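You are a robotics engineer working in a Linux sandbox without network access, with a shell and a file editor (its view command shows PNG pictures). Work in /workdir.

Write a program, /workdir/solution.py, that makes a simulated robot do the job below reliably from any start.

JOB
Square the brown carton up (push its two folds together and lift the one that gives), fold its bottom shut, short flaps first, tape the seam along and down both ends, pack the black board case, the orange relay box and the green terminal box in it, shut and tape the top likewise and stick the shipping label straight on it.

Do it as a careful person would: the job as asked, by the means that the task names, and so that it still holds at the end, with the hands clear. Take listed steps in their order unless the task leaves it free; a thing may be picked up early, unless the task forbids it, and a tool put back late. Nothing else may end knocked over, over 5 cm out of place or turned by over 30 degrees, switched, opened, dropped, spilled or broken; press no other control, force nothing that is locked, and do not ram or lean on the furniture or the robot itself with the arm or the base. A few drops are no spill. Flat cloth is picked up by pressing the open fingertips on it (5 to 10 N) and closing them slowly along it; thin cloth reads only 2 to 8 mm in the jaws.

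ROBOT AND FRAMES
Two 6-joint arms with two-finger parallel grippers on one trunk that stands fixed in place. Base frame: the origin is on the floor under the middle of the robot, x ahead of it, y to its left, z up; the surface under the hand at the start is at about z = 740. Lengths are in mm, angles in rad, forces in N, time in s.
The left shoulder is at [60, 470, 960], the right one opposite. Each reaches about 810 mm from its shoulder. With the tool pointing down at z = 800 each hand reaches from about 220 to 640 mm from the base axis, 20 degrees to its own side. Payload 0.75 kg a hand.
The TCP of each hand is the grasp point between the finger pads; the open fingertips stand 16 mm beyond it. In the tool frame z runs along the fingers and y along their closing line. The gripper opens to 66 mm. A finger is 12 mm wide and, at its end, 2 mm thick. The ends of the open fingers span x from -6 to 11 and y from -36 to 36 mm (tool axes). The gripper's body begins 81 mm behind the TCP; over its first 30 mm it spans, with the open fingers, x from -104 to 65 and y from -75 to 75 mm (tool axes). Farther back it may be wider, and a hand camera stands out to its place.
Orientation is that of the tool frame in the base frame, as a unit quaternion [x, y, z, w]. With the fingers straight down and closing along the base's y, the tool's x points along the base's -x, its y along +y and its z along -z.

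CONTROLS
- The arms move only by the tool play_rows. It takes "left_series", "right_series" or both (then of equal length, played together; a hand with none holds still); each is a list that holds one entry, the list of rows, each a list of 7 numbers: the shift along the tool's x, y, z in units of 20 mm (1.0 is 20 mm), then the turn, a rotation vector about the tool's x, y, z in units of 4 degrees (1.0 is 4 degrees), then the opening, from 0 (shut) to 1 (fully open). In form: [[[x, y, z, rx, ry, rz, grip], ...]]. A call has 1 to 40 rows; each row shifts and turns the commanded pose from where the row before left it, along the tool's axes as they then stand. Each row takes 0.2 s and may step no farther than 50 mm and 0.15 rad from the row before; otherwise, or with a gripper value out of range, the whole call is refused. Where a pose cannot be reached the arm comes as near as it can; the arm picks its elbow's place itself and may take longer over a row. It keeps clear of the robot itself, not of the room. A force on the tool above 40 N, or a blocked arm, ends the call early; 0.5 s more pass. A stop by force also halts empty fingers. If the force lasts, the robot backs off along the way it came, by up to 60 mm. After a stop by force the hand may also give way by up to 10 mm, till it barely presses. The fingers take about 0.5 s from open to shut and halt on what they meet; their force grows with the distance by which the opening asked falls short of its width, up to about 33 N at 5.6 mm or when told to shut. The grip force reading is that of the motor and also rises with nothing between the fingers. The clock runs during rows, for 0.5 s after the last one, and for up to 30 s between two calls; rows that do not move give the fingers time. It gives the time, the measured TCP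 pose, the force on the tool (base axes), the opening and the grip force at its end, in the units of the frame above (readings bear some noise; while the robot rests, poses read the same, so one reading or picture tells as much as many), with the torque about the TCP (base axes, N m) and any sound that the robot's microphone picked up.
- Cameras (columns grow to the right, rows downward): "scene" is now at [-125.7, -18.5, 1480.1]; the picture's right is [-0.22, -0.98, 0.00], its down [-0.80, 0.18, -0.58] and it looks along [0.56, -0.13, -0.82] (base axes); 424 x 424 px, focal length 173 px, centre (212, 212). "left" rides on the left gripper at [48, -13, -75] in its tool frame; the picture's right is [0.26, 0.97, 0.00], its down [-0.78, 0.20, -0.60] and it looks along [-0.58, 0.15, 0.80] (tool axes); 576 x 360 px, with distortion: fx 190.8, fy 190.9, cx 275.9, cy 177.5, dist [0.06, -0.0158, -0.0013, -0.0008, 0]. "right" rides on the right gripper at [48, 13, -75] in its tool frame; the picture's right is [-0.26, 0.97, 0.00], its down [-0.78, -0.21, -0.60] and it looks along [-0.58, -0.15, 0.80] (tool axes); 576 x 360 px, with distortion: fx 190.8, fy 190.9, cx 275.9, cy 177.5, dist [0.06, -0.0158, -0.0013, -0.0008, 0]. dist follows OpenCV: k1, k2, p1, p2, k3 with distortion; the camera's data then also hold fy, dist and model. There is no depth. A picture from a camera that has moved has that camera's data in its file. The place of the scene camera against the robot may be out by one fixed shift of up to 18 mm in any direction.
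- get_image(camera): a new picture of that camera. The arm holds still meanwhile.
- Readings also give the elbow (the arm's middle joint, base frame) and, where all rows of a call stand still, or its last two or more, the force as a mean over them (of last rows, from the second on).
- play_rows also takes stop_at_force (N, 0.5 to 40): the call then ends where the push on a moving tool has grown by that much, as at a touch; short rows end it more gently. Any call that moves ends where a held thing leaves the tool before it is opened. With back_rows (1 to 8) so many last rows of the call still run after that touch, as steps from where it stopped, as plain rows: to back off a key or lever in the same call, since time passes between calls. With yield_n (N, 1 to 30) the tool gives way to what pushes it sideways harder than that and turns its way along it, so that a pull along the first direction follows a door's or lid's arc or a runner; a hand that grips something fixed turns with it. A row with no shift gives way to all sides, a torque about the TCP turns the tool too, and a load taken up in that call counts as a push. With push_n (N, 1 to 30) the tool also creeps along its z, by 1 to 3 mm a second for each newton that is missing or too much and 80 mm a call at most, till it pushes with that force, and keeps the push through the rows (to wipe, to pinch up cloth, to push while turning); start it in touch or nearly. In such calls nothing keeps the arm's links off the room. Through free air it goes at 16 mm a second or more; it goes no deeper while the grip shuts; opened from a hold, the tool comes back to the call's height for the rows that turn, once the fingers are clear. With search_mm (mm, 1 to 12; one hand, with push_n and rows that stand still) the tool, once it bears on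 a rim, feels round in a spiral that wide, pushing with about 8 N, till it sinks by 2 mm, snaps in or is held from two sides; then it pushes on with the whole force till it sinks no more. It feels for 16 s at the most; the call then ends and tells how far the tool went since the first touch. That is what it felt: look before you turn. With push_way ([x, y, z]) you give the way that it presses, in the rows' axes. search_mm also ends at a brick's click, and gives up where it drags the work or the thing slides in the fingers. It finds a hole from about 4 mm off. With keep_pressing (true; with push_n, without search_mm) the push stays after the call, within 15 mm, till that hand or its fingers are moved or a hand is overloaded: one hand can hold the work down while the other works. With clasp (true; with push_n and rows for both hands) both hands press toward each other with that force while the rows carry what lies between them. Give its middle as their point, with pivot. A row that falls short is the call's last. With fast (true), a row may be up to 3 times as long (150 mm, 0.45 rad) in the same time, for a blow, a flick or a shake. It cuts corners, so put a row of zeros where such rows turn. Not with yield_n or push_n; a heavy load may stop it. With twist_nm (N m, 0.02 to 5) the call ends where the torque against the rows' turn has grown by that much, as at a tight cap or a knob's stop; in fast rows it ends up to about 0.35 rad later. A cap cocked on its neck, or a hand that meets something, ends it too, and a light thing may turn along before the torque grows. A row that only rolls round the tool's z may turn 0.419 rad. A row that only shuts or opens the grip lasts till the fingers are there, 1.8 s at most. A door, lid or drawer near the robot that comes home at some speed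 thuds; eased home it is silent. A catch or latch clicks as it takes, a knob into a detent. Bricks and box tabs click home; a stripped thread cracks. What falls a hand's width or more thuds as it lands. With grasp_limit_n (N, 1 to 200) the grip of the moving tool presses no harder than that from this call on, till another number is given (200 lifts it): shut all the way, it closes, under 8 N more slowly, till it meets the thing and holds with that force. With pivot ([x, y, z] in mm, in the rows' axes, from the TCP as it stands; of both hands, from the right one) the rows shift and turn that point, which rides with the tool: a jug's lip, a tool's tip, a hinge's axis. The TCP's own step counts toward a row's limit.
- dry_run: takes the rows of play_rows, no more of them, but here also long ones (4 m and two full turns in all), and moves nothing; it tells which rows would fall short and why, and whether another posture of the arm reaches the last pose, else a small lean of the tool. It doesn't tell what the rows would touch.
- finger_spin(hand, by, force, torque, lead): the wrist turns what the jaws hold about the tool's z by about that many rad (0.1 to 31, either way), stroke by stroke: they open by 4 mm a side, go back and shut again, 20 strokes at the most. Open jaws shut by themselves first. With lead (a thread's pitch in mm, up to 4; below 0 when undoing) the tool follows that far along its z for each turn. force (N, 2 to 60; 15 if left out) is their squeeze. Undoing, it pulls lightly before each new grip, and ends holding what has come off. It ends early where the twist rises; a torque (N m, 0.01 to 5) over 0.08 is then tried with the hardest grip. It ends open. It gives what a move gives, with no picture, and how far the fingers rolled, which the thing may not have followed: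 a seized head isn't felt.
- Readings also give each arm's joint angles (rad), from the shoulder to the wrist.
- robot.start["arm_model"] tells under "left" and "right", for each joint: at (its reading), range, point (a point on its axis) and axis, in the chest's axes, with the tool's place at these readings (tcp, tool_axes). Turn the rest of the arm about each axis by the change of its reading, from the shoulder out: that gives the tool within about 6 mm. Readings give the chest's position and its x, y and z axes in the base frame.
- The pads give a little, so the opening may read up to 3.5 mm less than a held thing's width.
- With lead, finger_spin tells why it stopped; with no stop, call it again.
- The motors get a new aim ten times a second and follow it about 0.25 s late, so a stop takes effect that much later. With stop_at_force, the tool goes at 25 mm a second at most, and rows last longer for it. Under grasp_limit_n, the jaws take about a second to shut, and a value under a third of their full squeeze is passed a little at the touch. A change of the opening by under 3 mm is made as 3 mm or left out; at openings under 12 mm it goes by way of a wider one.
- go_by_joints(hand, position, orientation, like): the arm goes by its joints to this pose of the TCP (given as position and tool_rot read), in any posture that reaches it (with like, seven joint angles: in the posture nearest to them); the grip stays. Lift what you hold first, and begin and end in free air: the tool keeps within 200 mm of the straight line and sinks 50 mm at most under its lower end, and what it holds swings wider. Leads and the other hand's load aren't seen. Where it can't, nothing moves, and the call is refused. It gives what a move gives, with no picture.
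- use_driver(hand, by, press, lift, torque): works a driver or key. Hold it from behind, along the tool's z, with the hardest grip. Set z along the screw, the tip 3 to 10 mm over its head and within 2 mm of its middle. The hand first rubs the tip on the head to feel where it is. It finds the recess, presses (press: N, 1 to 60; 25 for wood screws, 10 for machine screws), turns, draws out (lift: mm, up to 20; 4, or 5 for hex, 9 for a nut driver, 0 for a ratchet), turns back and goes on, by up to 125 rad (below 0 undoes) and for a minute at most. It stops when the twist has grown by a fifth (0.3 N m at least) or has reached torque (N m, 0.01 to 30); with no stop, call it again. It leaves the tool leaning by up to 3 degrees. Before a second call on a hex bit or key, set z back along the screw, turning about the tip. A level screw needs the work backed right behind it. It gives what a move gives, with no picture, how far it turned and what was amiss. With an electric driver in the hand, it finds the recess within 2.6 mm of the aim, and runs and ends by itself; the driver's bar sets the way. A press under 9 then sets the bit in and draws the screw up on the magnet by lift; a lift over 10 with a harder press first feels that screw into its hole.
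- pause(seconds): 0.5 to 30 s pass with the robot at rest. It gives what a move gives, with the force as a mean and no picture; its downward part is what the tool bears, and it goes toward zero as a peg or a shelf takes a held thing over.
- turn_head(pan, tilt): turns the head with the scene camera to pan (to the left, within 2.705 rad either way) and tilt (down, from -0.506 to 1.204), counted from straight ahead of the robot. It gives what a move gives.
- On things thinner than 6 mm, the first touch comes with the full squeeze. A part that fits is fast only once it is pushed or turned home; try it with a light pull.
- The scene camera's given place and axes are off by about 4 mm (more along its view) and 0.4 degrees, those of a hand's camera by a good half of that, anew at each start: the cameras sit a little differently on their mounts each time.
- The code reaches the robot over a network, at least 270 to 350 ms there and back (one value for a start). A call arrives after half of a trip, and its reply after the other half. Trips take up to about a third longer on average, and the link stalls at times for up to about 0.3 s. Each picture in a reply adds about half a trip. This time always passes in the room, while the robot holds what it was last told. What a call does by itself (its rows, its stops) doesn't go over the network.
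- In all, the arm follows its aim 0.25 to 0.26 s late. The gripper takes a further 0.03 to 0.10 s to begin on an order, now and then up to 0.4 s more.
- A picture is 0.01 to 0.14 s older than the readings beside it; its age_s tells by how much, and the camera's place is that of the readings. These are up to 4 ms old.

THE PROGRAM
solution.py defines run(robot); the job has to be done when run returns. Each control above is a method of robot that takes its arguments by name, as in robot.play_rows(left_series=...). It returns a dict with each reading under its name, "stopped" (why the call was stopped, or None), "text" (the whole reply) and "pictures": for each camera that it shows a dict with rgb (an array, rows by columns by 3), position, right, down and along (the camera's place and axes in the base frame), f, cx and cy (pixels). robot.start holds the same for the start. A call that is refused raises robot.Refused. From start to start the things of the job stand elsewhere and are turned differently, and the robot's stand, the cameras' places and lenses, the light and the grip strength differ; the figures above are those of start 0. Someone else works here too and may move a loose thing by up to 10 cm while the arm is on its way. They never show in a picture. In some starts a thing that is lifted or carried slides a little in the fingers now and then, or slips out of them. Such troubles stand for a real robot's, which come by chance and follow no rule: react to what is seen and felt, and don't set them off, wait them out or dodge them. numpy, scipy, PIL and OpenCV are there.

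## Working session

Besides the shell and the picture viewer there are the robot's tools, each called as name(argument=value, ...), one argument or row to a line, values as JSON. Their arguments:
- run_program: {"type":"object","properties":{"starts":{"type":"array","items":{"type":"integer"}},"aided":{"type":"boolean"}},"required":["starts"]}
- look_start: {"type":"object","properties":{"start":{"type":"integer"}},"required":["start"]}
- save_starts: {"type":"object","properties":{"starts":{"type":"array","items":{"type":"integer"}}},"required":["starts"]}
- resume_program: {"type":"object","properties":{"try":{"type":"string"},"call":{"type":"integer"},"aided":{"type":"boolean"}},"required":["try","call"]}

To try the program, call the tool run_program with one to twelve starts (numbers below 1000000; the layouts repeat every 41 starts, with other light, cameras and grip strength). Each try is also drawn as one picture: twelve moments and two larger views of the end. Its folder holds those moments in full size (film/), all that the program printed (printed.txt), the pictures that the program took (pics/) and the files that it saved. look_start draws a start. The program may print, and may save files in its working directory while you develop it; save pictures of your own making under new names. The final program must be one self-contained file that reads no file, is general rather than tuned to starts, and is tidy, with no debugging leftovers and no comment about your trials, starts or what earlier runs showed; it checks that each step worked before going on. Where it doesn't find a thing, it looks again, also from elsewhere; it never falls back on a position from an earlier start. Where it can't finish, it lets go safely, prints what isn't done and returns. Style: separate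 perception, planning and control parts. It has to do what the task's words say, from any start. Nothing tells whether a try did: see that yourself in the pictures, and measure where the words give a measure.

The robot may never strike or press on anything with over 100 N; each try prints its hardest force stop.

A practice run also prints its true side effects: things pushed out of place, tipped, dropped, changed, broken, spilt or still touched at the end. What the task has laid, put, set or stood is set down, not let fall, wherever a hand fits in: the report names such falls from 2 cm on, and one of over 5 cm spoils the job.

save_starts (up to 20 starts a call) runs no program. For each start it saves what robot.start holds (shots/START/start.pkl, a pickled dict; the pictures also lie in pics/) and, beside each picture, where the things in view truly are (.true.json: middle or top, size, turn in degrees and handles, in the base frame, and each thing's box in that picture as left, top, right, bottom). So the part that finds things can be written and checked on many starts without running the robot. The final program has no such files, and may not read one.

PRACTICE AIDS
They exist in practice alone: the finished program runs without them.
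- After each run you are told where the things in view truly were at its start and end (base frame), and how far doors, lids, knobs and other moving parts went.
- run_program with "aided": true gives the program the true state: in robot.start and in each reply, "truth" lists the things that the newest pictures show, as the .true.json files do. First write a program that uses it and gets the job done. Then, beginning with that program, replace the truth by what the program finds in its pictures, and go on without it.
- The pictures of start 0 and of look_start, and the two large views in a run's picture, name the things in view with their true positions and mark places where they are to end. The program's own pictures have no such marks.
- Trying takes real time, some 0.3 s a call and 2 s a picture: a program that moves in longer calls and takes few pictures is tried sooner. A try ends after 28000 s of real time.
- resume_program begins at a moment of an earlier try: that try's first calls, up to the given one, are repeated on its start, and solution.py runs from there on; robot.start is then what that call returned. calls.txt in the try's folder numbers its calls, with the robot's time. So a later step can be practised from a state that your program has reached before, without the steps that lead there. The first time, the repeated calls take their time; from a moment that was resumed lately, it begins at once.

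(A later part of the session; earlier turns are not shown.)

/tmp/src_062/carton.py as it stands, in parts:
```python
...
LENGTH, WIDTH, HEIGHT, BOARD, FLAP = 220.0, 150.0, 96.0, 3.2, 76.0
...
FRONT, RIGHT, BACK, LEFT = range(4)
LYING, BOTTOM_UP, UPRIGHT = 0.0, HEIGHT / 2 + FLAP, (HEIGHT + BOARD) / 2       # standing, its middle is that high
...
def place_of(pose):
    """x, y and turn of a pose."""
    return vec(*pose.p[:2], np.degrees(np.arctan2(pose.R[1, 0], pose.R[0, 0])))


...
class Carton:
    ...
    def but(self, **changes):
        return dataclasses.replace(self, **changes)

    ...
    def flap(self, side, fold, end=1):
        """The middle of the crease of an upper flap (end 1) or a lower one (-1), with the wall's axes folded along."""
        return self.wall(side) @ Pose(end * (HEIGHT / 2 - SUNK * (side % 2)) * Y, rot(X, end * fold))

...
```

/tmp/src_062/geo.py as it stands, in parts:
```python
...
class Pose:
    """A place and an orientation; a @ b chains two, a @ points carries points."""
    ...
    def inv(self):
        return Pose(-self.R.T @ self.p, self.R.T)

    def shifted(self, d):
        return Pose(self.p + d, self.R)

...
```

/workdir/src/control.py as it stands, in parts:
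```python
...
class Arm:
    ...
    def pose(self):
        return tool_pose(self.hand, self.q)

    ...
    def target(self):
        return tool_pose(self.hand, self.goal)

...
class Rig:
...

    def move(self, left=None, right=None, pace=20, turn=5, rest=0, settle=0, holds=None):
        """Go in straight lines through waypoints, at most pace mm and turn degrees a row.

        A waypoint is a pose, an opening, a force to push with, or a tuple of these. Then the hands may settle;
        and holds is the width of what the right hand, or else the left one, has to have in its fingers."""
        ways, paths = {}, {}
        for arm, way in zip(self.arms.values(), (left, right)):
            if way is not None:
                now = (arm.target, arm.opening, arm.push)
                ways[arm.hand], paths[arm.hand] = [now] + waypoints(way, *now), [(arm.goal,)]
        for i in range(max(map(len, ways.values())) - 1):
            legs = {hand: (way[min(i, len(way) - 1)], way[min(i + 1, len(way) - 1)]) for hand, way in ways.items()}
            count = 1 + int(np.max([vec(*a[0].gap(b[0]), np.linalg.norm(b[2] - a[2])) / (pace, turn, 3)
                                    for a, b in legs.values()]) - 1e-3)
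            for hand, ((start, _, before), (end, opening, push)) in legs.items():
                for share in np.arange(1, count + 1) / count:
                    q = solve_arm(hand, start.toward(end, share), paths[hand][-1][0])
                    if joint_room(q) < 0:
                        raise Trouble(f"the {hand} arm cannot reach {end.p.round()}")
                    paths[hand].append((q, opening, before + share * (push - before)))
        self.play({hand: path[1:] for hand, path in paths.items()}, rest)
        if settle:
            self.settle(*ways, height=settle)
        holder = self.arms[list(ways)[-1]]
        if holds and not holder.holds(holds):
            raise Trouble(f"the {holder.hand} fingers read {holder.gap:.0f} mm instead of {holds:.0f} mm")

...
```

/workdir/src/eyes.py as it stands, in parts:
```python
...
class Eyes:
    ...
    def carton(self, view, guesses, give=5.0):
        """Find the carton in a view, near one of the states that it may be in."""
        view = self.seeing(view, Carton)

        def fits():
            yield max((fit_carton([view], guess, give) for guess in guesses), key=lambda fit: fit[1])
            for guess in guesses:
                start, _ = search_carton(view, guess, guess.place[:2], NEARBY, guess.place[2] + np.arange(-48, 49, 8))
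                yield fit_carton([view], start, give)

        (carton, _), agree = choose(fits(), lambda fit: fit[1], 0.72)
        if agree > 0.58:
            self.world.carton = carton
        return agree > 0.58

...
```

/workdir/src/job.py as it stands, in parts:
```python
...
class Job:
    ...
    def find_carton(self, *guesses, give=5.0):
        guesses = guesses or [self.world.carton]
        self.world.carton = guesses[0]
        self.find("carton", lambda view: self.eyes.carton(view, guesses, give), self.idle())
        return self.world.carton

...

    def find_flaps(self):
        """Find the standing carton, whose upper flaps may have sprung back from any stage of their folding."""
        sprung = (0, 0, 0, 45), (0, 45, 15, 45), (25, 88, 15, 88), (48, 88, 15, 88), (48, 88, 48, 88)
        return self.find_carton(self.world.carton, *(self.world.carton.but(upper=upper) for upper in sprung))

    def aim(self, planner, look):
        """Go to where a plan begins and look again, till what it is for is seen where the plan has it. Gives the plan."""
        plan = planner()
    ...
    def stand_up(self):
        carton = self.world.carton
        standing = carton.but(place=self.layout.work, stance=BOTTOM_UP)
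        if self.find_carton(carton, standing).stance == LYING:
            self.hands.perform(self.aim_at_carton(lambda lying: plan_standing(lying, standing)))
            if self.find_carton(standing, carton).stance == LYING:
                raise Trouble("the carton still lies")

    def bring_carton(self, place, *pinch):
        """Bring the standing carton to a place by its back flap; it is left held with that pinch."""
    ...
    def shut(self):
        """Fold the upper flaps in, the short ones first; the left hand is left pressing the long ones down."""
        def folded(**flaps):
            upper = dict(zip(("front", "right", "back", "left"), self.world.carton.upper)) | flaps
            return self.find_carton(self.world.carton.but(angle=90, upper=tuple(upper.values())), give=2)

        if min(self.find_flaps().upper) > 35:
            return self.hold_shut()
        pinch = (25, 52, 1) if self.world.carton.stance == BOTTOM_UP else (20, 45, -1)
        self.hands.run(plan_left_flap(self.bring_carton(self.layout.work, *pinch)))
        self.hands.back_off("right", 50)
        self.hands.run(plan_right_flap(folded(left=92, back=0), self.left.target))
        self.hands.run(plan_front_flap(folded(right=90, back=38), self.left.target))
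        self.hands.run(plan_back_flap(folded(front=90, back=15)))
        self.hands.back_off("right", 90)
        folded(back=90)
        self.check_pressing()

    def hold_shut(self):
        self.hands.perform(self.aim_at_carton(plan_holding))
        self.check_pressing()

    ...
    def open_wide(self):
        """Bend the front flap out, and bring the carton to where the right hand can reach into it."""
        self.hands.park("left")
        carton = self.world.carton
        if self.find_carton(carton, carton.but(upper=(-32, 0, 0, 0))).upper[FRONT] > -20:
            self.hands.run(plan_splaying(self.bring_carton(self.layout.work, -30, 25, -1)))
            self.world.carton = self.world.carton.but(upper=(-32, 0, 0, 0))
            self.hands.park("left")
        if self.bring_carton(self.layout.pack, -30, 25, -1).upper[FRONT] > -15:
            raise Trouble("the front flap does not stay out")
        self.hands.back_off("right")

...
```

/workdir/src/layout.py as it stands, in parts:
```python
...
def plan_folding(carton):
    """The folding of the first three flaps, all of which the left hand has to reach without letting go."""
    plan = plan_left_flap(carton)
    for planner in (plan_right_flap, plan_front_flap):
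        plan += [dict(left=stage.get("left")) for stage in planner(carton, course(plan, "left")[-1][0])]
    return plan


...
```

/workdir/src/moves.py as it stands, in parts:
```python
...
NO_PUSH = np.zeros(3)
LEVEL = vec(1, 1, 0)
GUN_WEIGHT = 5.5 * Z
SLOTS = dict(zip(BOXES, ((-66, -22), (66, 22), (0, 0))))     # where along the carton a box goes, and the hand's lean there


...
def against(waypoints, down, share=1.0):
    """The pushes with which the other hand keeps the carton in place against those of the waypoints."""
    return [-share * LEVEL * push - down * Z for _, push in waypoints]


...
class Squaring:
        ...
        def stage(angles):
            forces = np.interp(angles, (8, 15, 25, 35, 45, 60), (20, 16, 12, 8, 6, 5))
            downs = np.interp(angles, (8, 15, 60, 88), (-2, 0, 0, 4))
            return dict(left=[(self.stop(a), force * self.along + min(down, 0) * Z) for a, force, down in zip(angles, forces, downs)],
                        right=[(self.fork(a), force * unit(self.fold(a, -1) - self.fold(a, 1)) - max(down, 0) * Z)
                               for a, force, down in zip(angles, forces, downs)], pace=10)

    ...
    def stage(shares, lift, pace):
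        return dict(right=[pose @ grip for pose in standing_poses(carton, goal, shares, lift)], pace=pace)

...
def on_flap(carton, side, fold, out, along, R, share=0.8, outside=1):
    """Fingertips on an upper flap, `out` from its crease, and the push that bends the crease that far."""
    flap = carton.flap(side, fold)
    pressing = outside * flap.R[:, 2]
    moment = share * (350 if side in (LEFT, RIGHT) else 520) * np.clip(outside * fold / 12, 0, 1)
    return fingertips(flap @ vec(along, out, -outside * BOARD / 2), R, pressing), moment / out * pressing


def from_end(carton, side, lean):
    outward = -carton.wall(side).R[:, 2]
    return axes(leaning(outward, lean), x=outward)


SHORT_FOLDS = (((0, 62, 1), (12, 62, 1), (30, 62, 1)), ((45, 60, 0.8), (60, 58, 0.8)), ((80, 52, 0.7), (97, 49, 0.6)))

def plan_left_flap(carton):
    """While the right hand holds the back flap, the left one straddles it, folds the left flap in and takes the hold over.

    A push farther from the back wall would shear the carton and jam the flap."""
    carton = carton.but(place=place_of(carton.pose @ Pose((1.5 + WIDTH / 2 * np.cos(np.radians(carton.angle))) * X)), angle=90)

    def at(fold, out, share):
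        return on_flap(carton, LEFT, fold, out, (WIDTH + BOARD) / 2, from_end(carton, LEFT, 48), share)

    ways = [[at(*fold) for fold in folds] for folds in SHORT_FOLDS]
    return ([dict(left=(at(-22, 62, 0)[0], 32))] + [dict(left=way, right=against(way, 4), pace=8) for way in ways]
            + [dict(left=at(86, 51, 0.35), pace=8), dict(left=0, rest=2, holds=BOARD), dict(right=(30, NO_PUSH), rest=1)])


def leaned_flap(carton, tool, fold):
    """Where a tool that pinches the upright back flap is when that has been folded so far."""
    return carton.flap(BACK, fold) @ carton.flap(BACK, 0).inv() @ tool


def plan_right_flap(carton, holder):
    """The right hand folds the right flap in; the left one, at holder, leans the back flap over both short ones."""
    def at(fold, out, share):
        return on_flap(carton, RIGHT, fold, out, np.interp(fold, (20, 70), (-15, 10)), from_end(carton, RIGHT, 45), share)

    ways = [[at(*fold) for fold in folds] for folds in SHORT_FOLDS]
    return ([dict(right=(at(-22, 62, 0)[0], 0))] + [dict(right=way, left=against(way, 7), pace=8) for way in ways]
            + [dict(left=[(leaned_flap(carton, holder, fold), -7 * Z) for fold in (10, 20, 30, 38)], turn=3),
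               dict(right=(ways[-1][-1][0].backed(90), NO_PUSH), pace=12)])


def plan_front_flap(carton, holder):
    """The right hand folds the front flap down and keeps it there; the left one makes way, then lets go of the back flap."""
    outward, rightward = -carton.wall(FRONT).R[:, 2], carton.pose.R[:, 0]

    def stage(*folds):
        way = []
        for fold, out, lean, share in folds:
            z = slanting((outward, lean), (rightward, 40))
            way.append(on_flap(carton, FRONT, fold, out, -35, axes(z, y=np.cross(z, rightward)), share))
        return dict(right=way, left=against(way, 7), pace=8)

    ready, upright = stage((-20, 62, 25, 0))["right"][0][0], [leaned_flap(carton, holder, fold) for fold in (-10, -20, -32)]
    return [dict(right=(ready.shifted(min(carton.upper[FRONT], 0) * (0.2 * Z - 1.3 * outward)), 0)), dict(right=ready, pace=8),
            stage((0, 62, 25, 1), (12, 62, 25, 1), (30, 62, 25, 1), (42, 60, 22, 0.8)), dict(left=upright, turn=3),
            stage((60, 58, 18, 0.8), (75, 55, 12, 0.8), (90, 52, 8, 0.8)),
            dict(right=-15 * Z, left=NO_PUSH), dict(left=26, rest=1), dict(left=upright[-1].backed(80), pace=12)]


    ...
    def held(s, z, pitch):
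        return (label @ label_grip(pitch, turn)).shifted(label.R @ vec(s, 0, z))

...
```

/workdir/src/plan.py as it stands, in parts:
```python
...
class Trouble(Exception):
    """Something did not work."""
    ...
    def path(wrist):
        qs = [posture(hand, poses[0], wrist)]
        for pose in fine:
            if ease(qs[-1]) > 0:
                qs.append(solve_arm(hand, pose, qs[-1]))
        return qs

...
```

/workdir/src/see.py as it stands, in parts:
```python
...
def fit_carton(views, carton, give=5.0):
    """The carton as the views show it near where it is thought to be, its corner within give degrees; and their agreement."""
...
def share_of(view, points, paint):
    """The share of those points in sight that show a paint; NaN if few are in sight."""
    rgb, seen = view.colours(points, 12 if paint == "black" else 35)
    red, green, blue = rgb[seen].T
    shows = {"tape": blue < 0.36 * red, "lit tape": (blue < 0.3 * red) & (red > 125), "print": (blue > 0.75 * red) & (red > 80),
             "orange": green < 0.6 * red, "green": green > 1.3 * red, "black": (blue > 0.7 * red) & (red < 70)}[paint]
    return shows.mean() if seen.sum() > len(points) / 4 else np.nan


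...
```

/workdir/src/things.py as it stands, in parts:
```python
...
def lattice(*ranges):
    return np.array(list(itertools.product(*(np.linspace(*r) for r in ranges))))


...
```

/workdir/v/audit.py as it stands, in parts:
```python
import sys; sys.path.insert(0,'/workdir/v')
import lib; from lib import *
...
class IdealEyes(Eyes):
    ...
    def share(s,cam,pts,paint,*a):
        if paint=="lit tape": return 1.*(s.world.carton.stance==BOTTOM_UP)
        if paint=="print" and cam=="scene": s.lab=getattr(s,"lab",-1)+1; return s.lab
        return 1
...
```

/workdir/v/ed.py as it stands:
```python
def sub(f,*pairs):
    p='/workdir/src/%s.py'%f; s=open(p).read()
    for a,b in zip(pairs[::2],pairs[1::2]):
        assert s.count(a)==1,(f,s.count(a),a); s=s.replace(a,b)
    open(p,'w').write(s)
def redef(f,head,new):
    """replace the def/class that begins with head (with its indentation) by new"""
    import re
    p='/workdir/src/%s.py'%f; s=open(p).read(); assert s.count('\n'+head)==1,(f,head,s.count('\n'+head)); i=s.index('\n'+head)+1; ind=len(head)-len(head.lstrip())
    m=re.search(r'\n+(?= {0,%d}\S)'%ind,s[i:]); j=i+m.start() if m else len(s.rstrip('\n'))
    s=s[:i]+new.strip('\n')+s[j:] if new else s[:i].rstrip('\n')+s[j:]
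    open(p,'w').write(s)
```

```bash
cd /workdir && cat > /tmp/e6.py <<'EOF'
import sys; sys.path.insert(0,'/workdir/v')
from ed import *
redef('moves','def plan_left_flap(','''
def plan_left_flap(held, holder):
    """While the right hand, at holder, has the back flap, the left one straddles it, folds the left flap in and takes the hold over.

    The left flap jams if the carton is sheared or the back flap leans in; so the right hand first pulls the one square and
    the other out. A push farther from the back wall would shear a carton with an open bottom."""
    carton = held.but(place=place_of(held.pose @ Pose(-WIDTH / 2 * np.cos(np.radians(held.angle)) * X)), angle=90)
    lean, opening = (-7, 40) if held.stance == UPRIGHT else (min(held.upper[BACK], 0), 32)
    pulled = carton.flap(BACK, lean) @ held.flap(BACK, held.upper[BACK]).inv() @ holder

    def at(fold, out, share):
        return on_flap(carton, LEFT, fold, out, (WIDTH + BOARD) / 2, from_end(carton, LEFT, 48), share)

    ways = [[at(*fold) for fold in folds] for folds in SHORT_FOLDS]
    return ([dict(left=(at(-24, 62, 0)[0], opening)), dict(right=(pulled, -4 * Z), pace=4, turn=3)]
            + [dict(left=way, right=against(way, 4), pace=8, within=20) for way in ways]
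            + [dict(left=at(86, 51, 0.35), pace=8), dict(left=0, rest=2, holds=BOARD), dict(right=(30, NO_PUSH), rest=1)])
''')
sub('moves','''[dict(right=way, left=against(way, 7), pace=8) for way in ways]''','''[dict(right=way, left=against(way, 7), pace=8, within=24) for way in ways]''',
'''    return [dict(right=(ready.shifted(min(carton.upper[FRONT], 0) * (0.2 * Z - 1.3 * outward)), 0)), dict(right=ready, pace=8),''',
'''    splay = SPLAYED * (carton.stance == UPRIGHT)
    return [dict(right=(ready.shifted(splay * (0.2 * Z - 1.3 * outward)), 0)), dict(right=ready, pace=8),''',
'''GUN_WEIGHT = 5.5 * Z
''','''GUN_WEIGHT = 5.5 * Z
SPLAYED = -33                                  # the angle at which the front flap stays once it has been bent out
''','''def leaned_flap(''','''def sprung(carton):
    """The carton as its upper flaps spring back when the hands leave them."""
    front, right, back, left = carton.upper
    short = 88 if front > 40 else 45
    return carton.but(upper=(min(front, 48), min(right, short), 48 if back > 42 else min(back, 10), min(left, short)))


def leaned_flap(''')
sub('layout','''    plan = plan_left_flap(carton)
''','''    plan = [dict(left=stage.get("left")) for stage in plan_left_flap(carton, Pose())]
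''')
sub('control','''settle=0, holds=None):''','''settle=0, holds=None, within=np.inf):''','''        and holds is the width of what the right hand, or else the left one, has to have in its fingers."""''',
'''        they have to end within so many mm of their goals; and holds is the width of what the right hand, or else
        the left one, has to have in its fingers."""''','''        holder = self.arms[list(ways)[-1]]
''','''        for arm in map(self.arms.get, ways):
            if arm.pose.gap(arm.target)[0] > within:
                raise Trouble(f"the {arm.hand} hand is held up")
        holder = self.arms[list(ways)[-1]]
''')
sub('eyes','''            yield max((fit_carton([view], guess, give) for guess in guesses), key=lambda fit: fit[1])
''','''            first, *others = (fit_carton([view], guess, give) for guess in guesses)
            yield max([first] + [fit for fit in others if fit[1] > first[1] + 0.04], key=lambda fit: fit[1])
''','''near one of the states that it may be in."""''','''near one of the states that it may be in; the first is the likeliest."""''')
sub('see','''"lit tape": (blue < 0.3 * red) & (red > 125), "print"''','''"lit tape": (blue < 0.3 * red) & (red > 125),
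             "lit card": (blue > 0.42 * red) & (blue < 0.7 * red) & (red > 115), "print"''')
redef('job','    def find_flaps(','''
    def find_flaps(self):
        """Find the standing carton, whose upper flaps have sprung back as far as they have been folded."""
        carton = sprung(self.world.carton)
        front, right, _, left = carton.upper
        return self.find_carton(carton, *(carton.but(upper=(front, right, back, left)) for back in (5, 48) if front > 40))
''')
sub('job','''        if min(self.find_flaps().upper) > 35:
            return self.hold_shut()''','''        if self.find_flaps().upper[BACK] > 35:
            return self.hold_shut()''','''plan_left_flap(self.bring_carton(self.layout.work, *pinch))''','''plan_left_flap(self.bring_carton(self.layout.work, *pinch), self.right.target)''',
'''        folded(back=90)
        self.check_pressing()
''','''        folded(back=90)
        self.check_shut()
''','''        self.check_pressing()

    def check_pressing(self):
        if abs(self.left.pose.p[2] - self.left.target.p[2]) > 15:
            raise Trouble("the flaps do not lie flat")''','''        self.check_shut()

    def check_shut(self):
        """The left hand has to lie level with the top, and card has to cover the gap between the short flaps."""
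        gap = self.world.carton.top @ lattice((-16, 24, 5), (-55, -35, 3), (0, 0, 1))
        if abs(self.left.pose.p[2] - self.left.target.p[2]) > 15 or self.eyes.share("scene", gap, "lit card", Carton) < 0.2:
            raise Trouble("the flaps do not lie flat")''',
'''self.find_carton(carton, carton.but(upper=(-32, 0, 0, 0))).upper[FRONT] > -20''','''self.find_carton().upper[FRONT] > -15''',
'''        carton = self.world.carton
        if self.find_carton().upper''','''        if self.find_carton().upper''','but(upper=(-32, 0, 0, 0))','but(upper=(SPLAYED, 0, 0, 0))')
EOF
python3 /tmp/e6.py; for s in 0 4 6 7 10 11 12 15 16; do ./lg 66_$s 2>/dev/null| awk '/^@8/{f=1} /^@11/{f=0} f' | grep 'share' | awk '{printf "%s %s; ", $4, $5}'; ./lg 66_$s 2>/dev/null| awk '/^@6/{f=1} /^@8/{f=0} f' | grep 'share' | awk '{printf "%s; ", $6}';  echo; done; ./lg 66_11 | awk '/^@12/{f=1} f' | grep share | cut -c1-50 | tr '\n' ';'; ./mk 66_15 11 stop=13
```

```text
black 0.06; orange 0.05; green 0.05; 1.0; 0.0; 
black 0.05; orange 0.06; green 0.05; 1.0; 0.0; 
black 0.04; orange 0.03; green 0.05; 1.0; 0.0; 
black 0.04; orange 0.04; green 0.04; 1.0; 0.0; 
black 0.05; orange 0.06; green 0.06; 1.0; 0.0; 
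black 0.05; orange 0.06; green 0.05; 1.0; 0.0; 
black 0.04; orange 0.03; green 0.05; 1.0; 0.0; 
black 0.06; orange 0.01; green 0.05; 1.0; 0.0; 
black 0.06; orange 0.04; green 0.04; 1.0; 0.0; 
*793 share scene tape 1.0;*796 share left tape 1.0;*801 share right tape 1.0;*817 share scene print 0.0;*831 share left print 1.0;*868 share scene print 0.78;resume 066_start15 call 485
04:53:18 2697 lines
```

```bash
cd /workdir && ls && wc -l src/*.py && cat mk
```

```text
__pycache__
cal
exp
lc
lg
lgg
mk
pics
runs
shots
solution.py
src
src_old
start0
tr
v
    31 src/body.py
    60 src/carton.py
   167 src/control.py
   169 src/dev.py
    90 src/eyes.py
   151 src/geo.py
    69 src/hands.py
    10 src/head.py
   488 src/job.py
   282 src/layout.py
   455 src/moves.py
   229 src/plan.py
   163 src/see.py
    66 src/things.py
   236 src/vision.py
  2666 total
#!/usr/bin/env python3
"""mk [RUN STEP [CALL]] [stop=N] [exp=file] | mk final"""
import sys,os,subprocess,time
os.chdir('/workdir'); a=[x for x in sys.argv[1:] if '=' not in x]; k=dict(x.split('=') for x in sys.argv[1:] if '=' in x)
text='\n\n'.join(open('src/%s.py'%f).read() for f in open('src/ORDER').read().split())
if a!=['final']:
    text+='\n\n'+open('src/dev.py').read()+(open(k['exp']).read() if 'exp' in k else ''); args=''
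    if a:
        g={}; exec(compile(text,'x','exec'),g); d=os.path.basename(g['run_dir'](a[0]))
        n=[r[1] for r in g['records'](d) if r[0]=='step' and r[2]==int(a[1])][-1]
        args=',%r,%s,%s'%(d,a[1],a[2] if len(a)>2 else n); print('resume',d,'call',a[2] if len(a)>2 else n)
    text+='\ndef run(robot): dev_run(robot%s,stop=%s)\n'%(args,k.get('stop'))
open('solution.py','w').write(text); compile(text,'solution.py','exec'); print(time.strftime('%T'),len(text.split('\n')),'lines')
```

resume_program(
  try="066_start15",
  call=485,
  aided=true,
)

```text
start 15: the program ran to its end; ended at 1530 s after 148 calls; force stops 0; side effects: none; picture: runs/067_start15/film.png
truly, at the start (base frame, mm): brown carton middle [430.0, -183.0, 742.0], turned -73.0 degrees; black board case middle [333.0, 225.0, 753.0], turned -151.0 degrees; brown carton inside top [390.0, -195.0, 818.0], turned -73.0 degrees; orange relay box middle [302.0, 67.0, 757.0], turned 87.0 degrees; green terminal box middle [392.0, 106.0, 755.0], turned -35.0 degrees; shipping label middle [517.0, 113.0, 815.0], turned -59.0 degrees; brown carton back wall middle [475.0, -326.0, 751.0], turned to 178.0 degrees (shut 90.0, open 0.0); brown carton back bottom flap middle [392.0, -351.0, 751.0], turned to 0.0 degrees (shut 90.0, open 0.0); label feeder middle [540.0, 126.0, 777.0], turned -59.0 degrees; brown carton back top flap middle [557.0, -300.0, 751.0], turned to 0.0 degrees (shut 90.0, open 0.0); brown carton front bottom flap middle [348.0, -208.0, 742.0], turned to 0.0 degrees (shut 90.0, open 0.0); brown carton left wall middle [420.0, -149.0, 748.0], turned to 2.0 degrees (shut 90.0, open 0.0); brown carton left bottom flap middle [341.0, -173.0, 748.0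], turned to 0.0 degrees (shut 90.0, open 0.0); brown carton front top flap middle [513.0, -157.0, 742.0], turned to 0.0 degrees (shut 90.0, open 0.0); brown carton left top flap middle [499.0, -125.0, 748.0], turned to 0.0 degrees (shut 90.0, open 0.0); blue tape gun middle [469.0, -539.0, 769.0], turned 19.0 degrees
truly, at the end (base frame, mm): brown carton middle [443.0, -138.0, 790.0], turned -66.0 degrees; shipping label middle [517.0, 113.0, 815.0], turned -59.0 degrees; brown carton right wall middle [419.0, -272.0, 790.0], turned to 89.6 degrees (shut 90.0, open 0.0); brown carton right top flap middle [403.0, -237.0, 834.0], turned to 90.0 degrees (shut 90.0, open 0.0); brown carton left wall middle [327.0, -67.0, 790.0], turned to 89.6 degrees (shut 90.0, open 0.0); brown carton left top flap middle [343.0, -102.0, 834.0], turned to 90.0 degrees (shut 90.0, open 0.0); brown carton back top flap middle [338.0, -186.0, 838.0], turned to 89.8 degrees (shut 90.0, open 0.0); brown carton front top flap middle [408.0, -153.0, 838.0], turned to 90.3 degrees (shut 90.0, open 0.0); brown carton back wall middle [303.0, -201.0, 790.0], turned to 90.4 degrees (shut 90.0, open 0.0); label feeder middle [540.0, 126.0, 777.0], turned -59.0 degrees; blue tape gun middle [470.0, -622.0, 769.0], turned 1.0 degrees; carton leaflet middle [769.0, -169.0, 873.0], turned -94.0 degrees
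truly, parts that move: brown carton back wall turns from 90 (shut) to 0 (open) degrees: 178 at the start, 45 to 178 on the way, 90.4 at the end; brown carton back bottom flap turns from 90 (shut) to 0 (open) degrees: 0 at the start, -1.6 to 90.3 on the way, 90 at the end; brown carton back top flap turns from 90 (shut) to 0 (open) degrees: 0 at the start, -65.7 to 90.3 on the way, 89.8 at the end; brown carton front bottom flap turns from 90 (shut) to 0 (open) degrees: 0 at the start, -1.7 to 90.3 on the way, 90 at the end; brown carton left wall turns from 90 (shut) to 0 (open) degrees: 2 at the start, 2 to 135 on the way, 89.6 at the end; brown carton left bottom flap turns from 90 (shut) to 0 (open) degrees: 0 at the start, 0 to 98.3 on the way, 89.7 at the end; brown carton front top flap turns from 90 (shut) to 0 (open) degrees: 0 at the start, -6.9 to 90.3 on the way, 90.3 at the end; brown carton left top flap turns from 90 (shut) to 0 (open) degrees: 0 at the start, 0 to 101.9 on the way, 90 at the end
```

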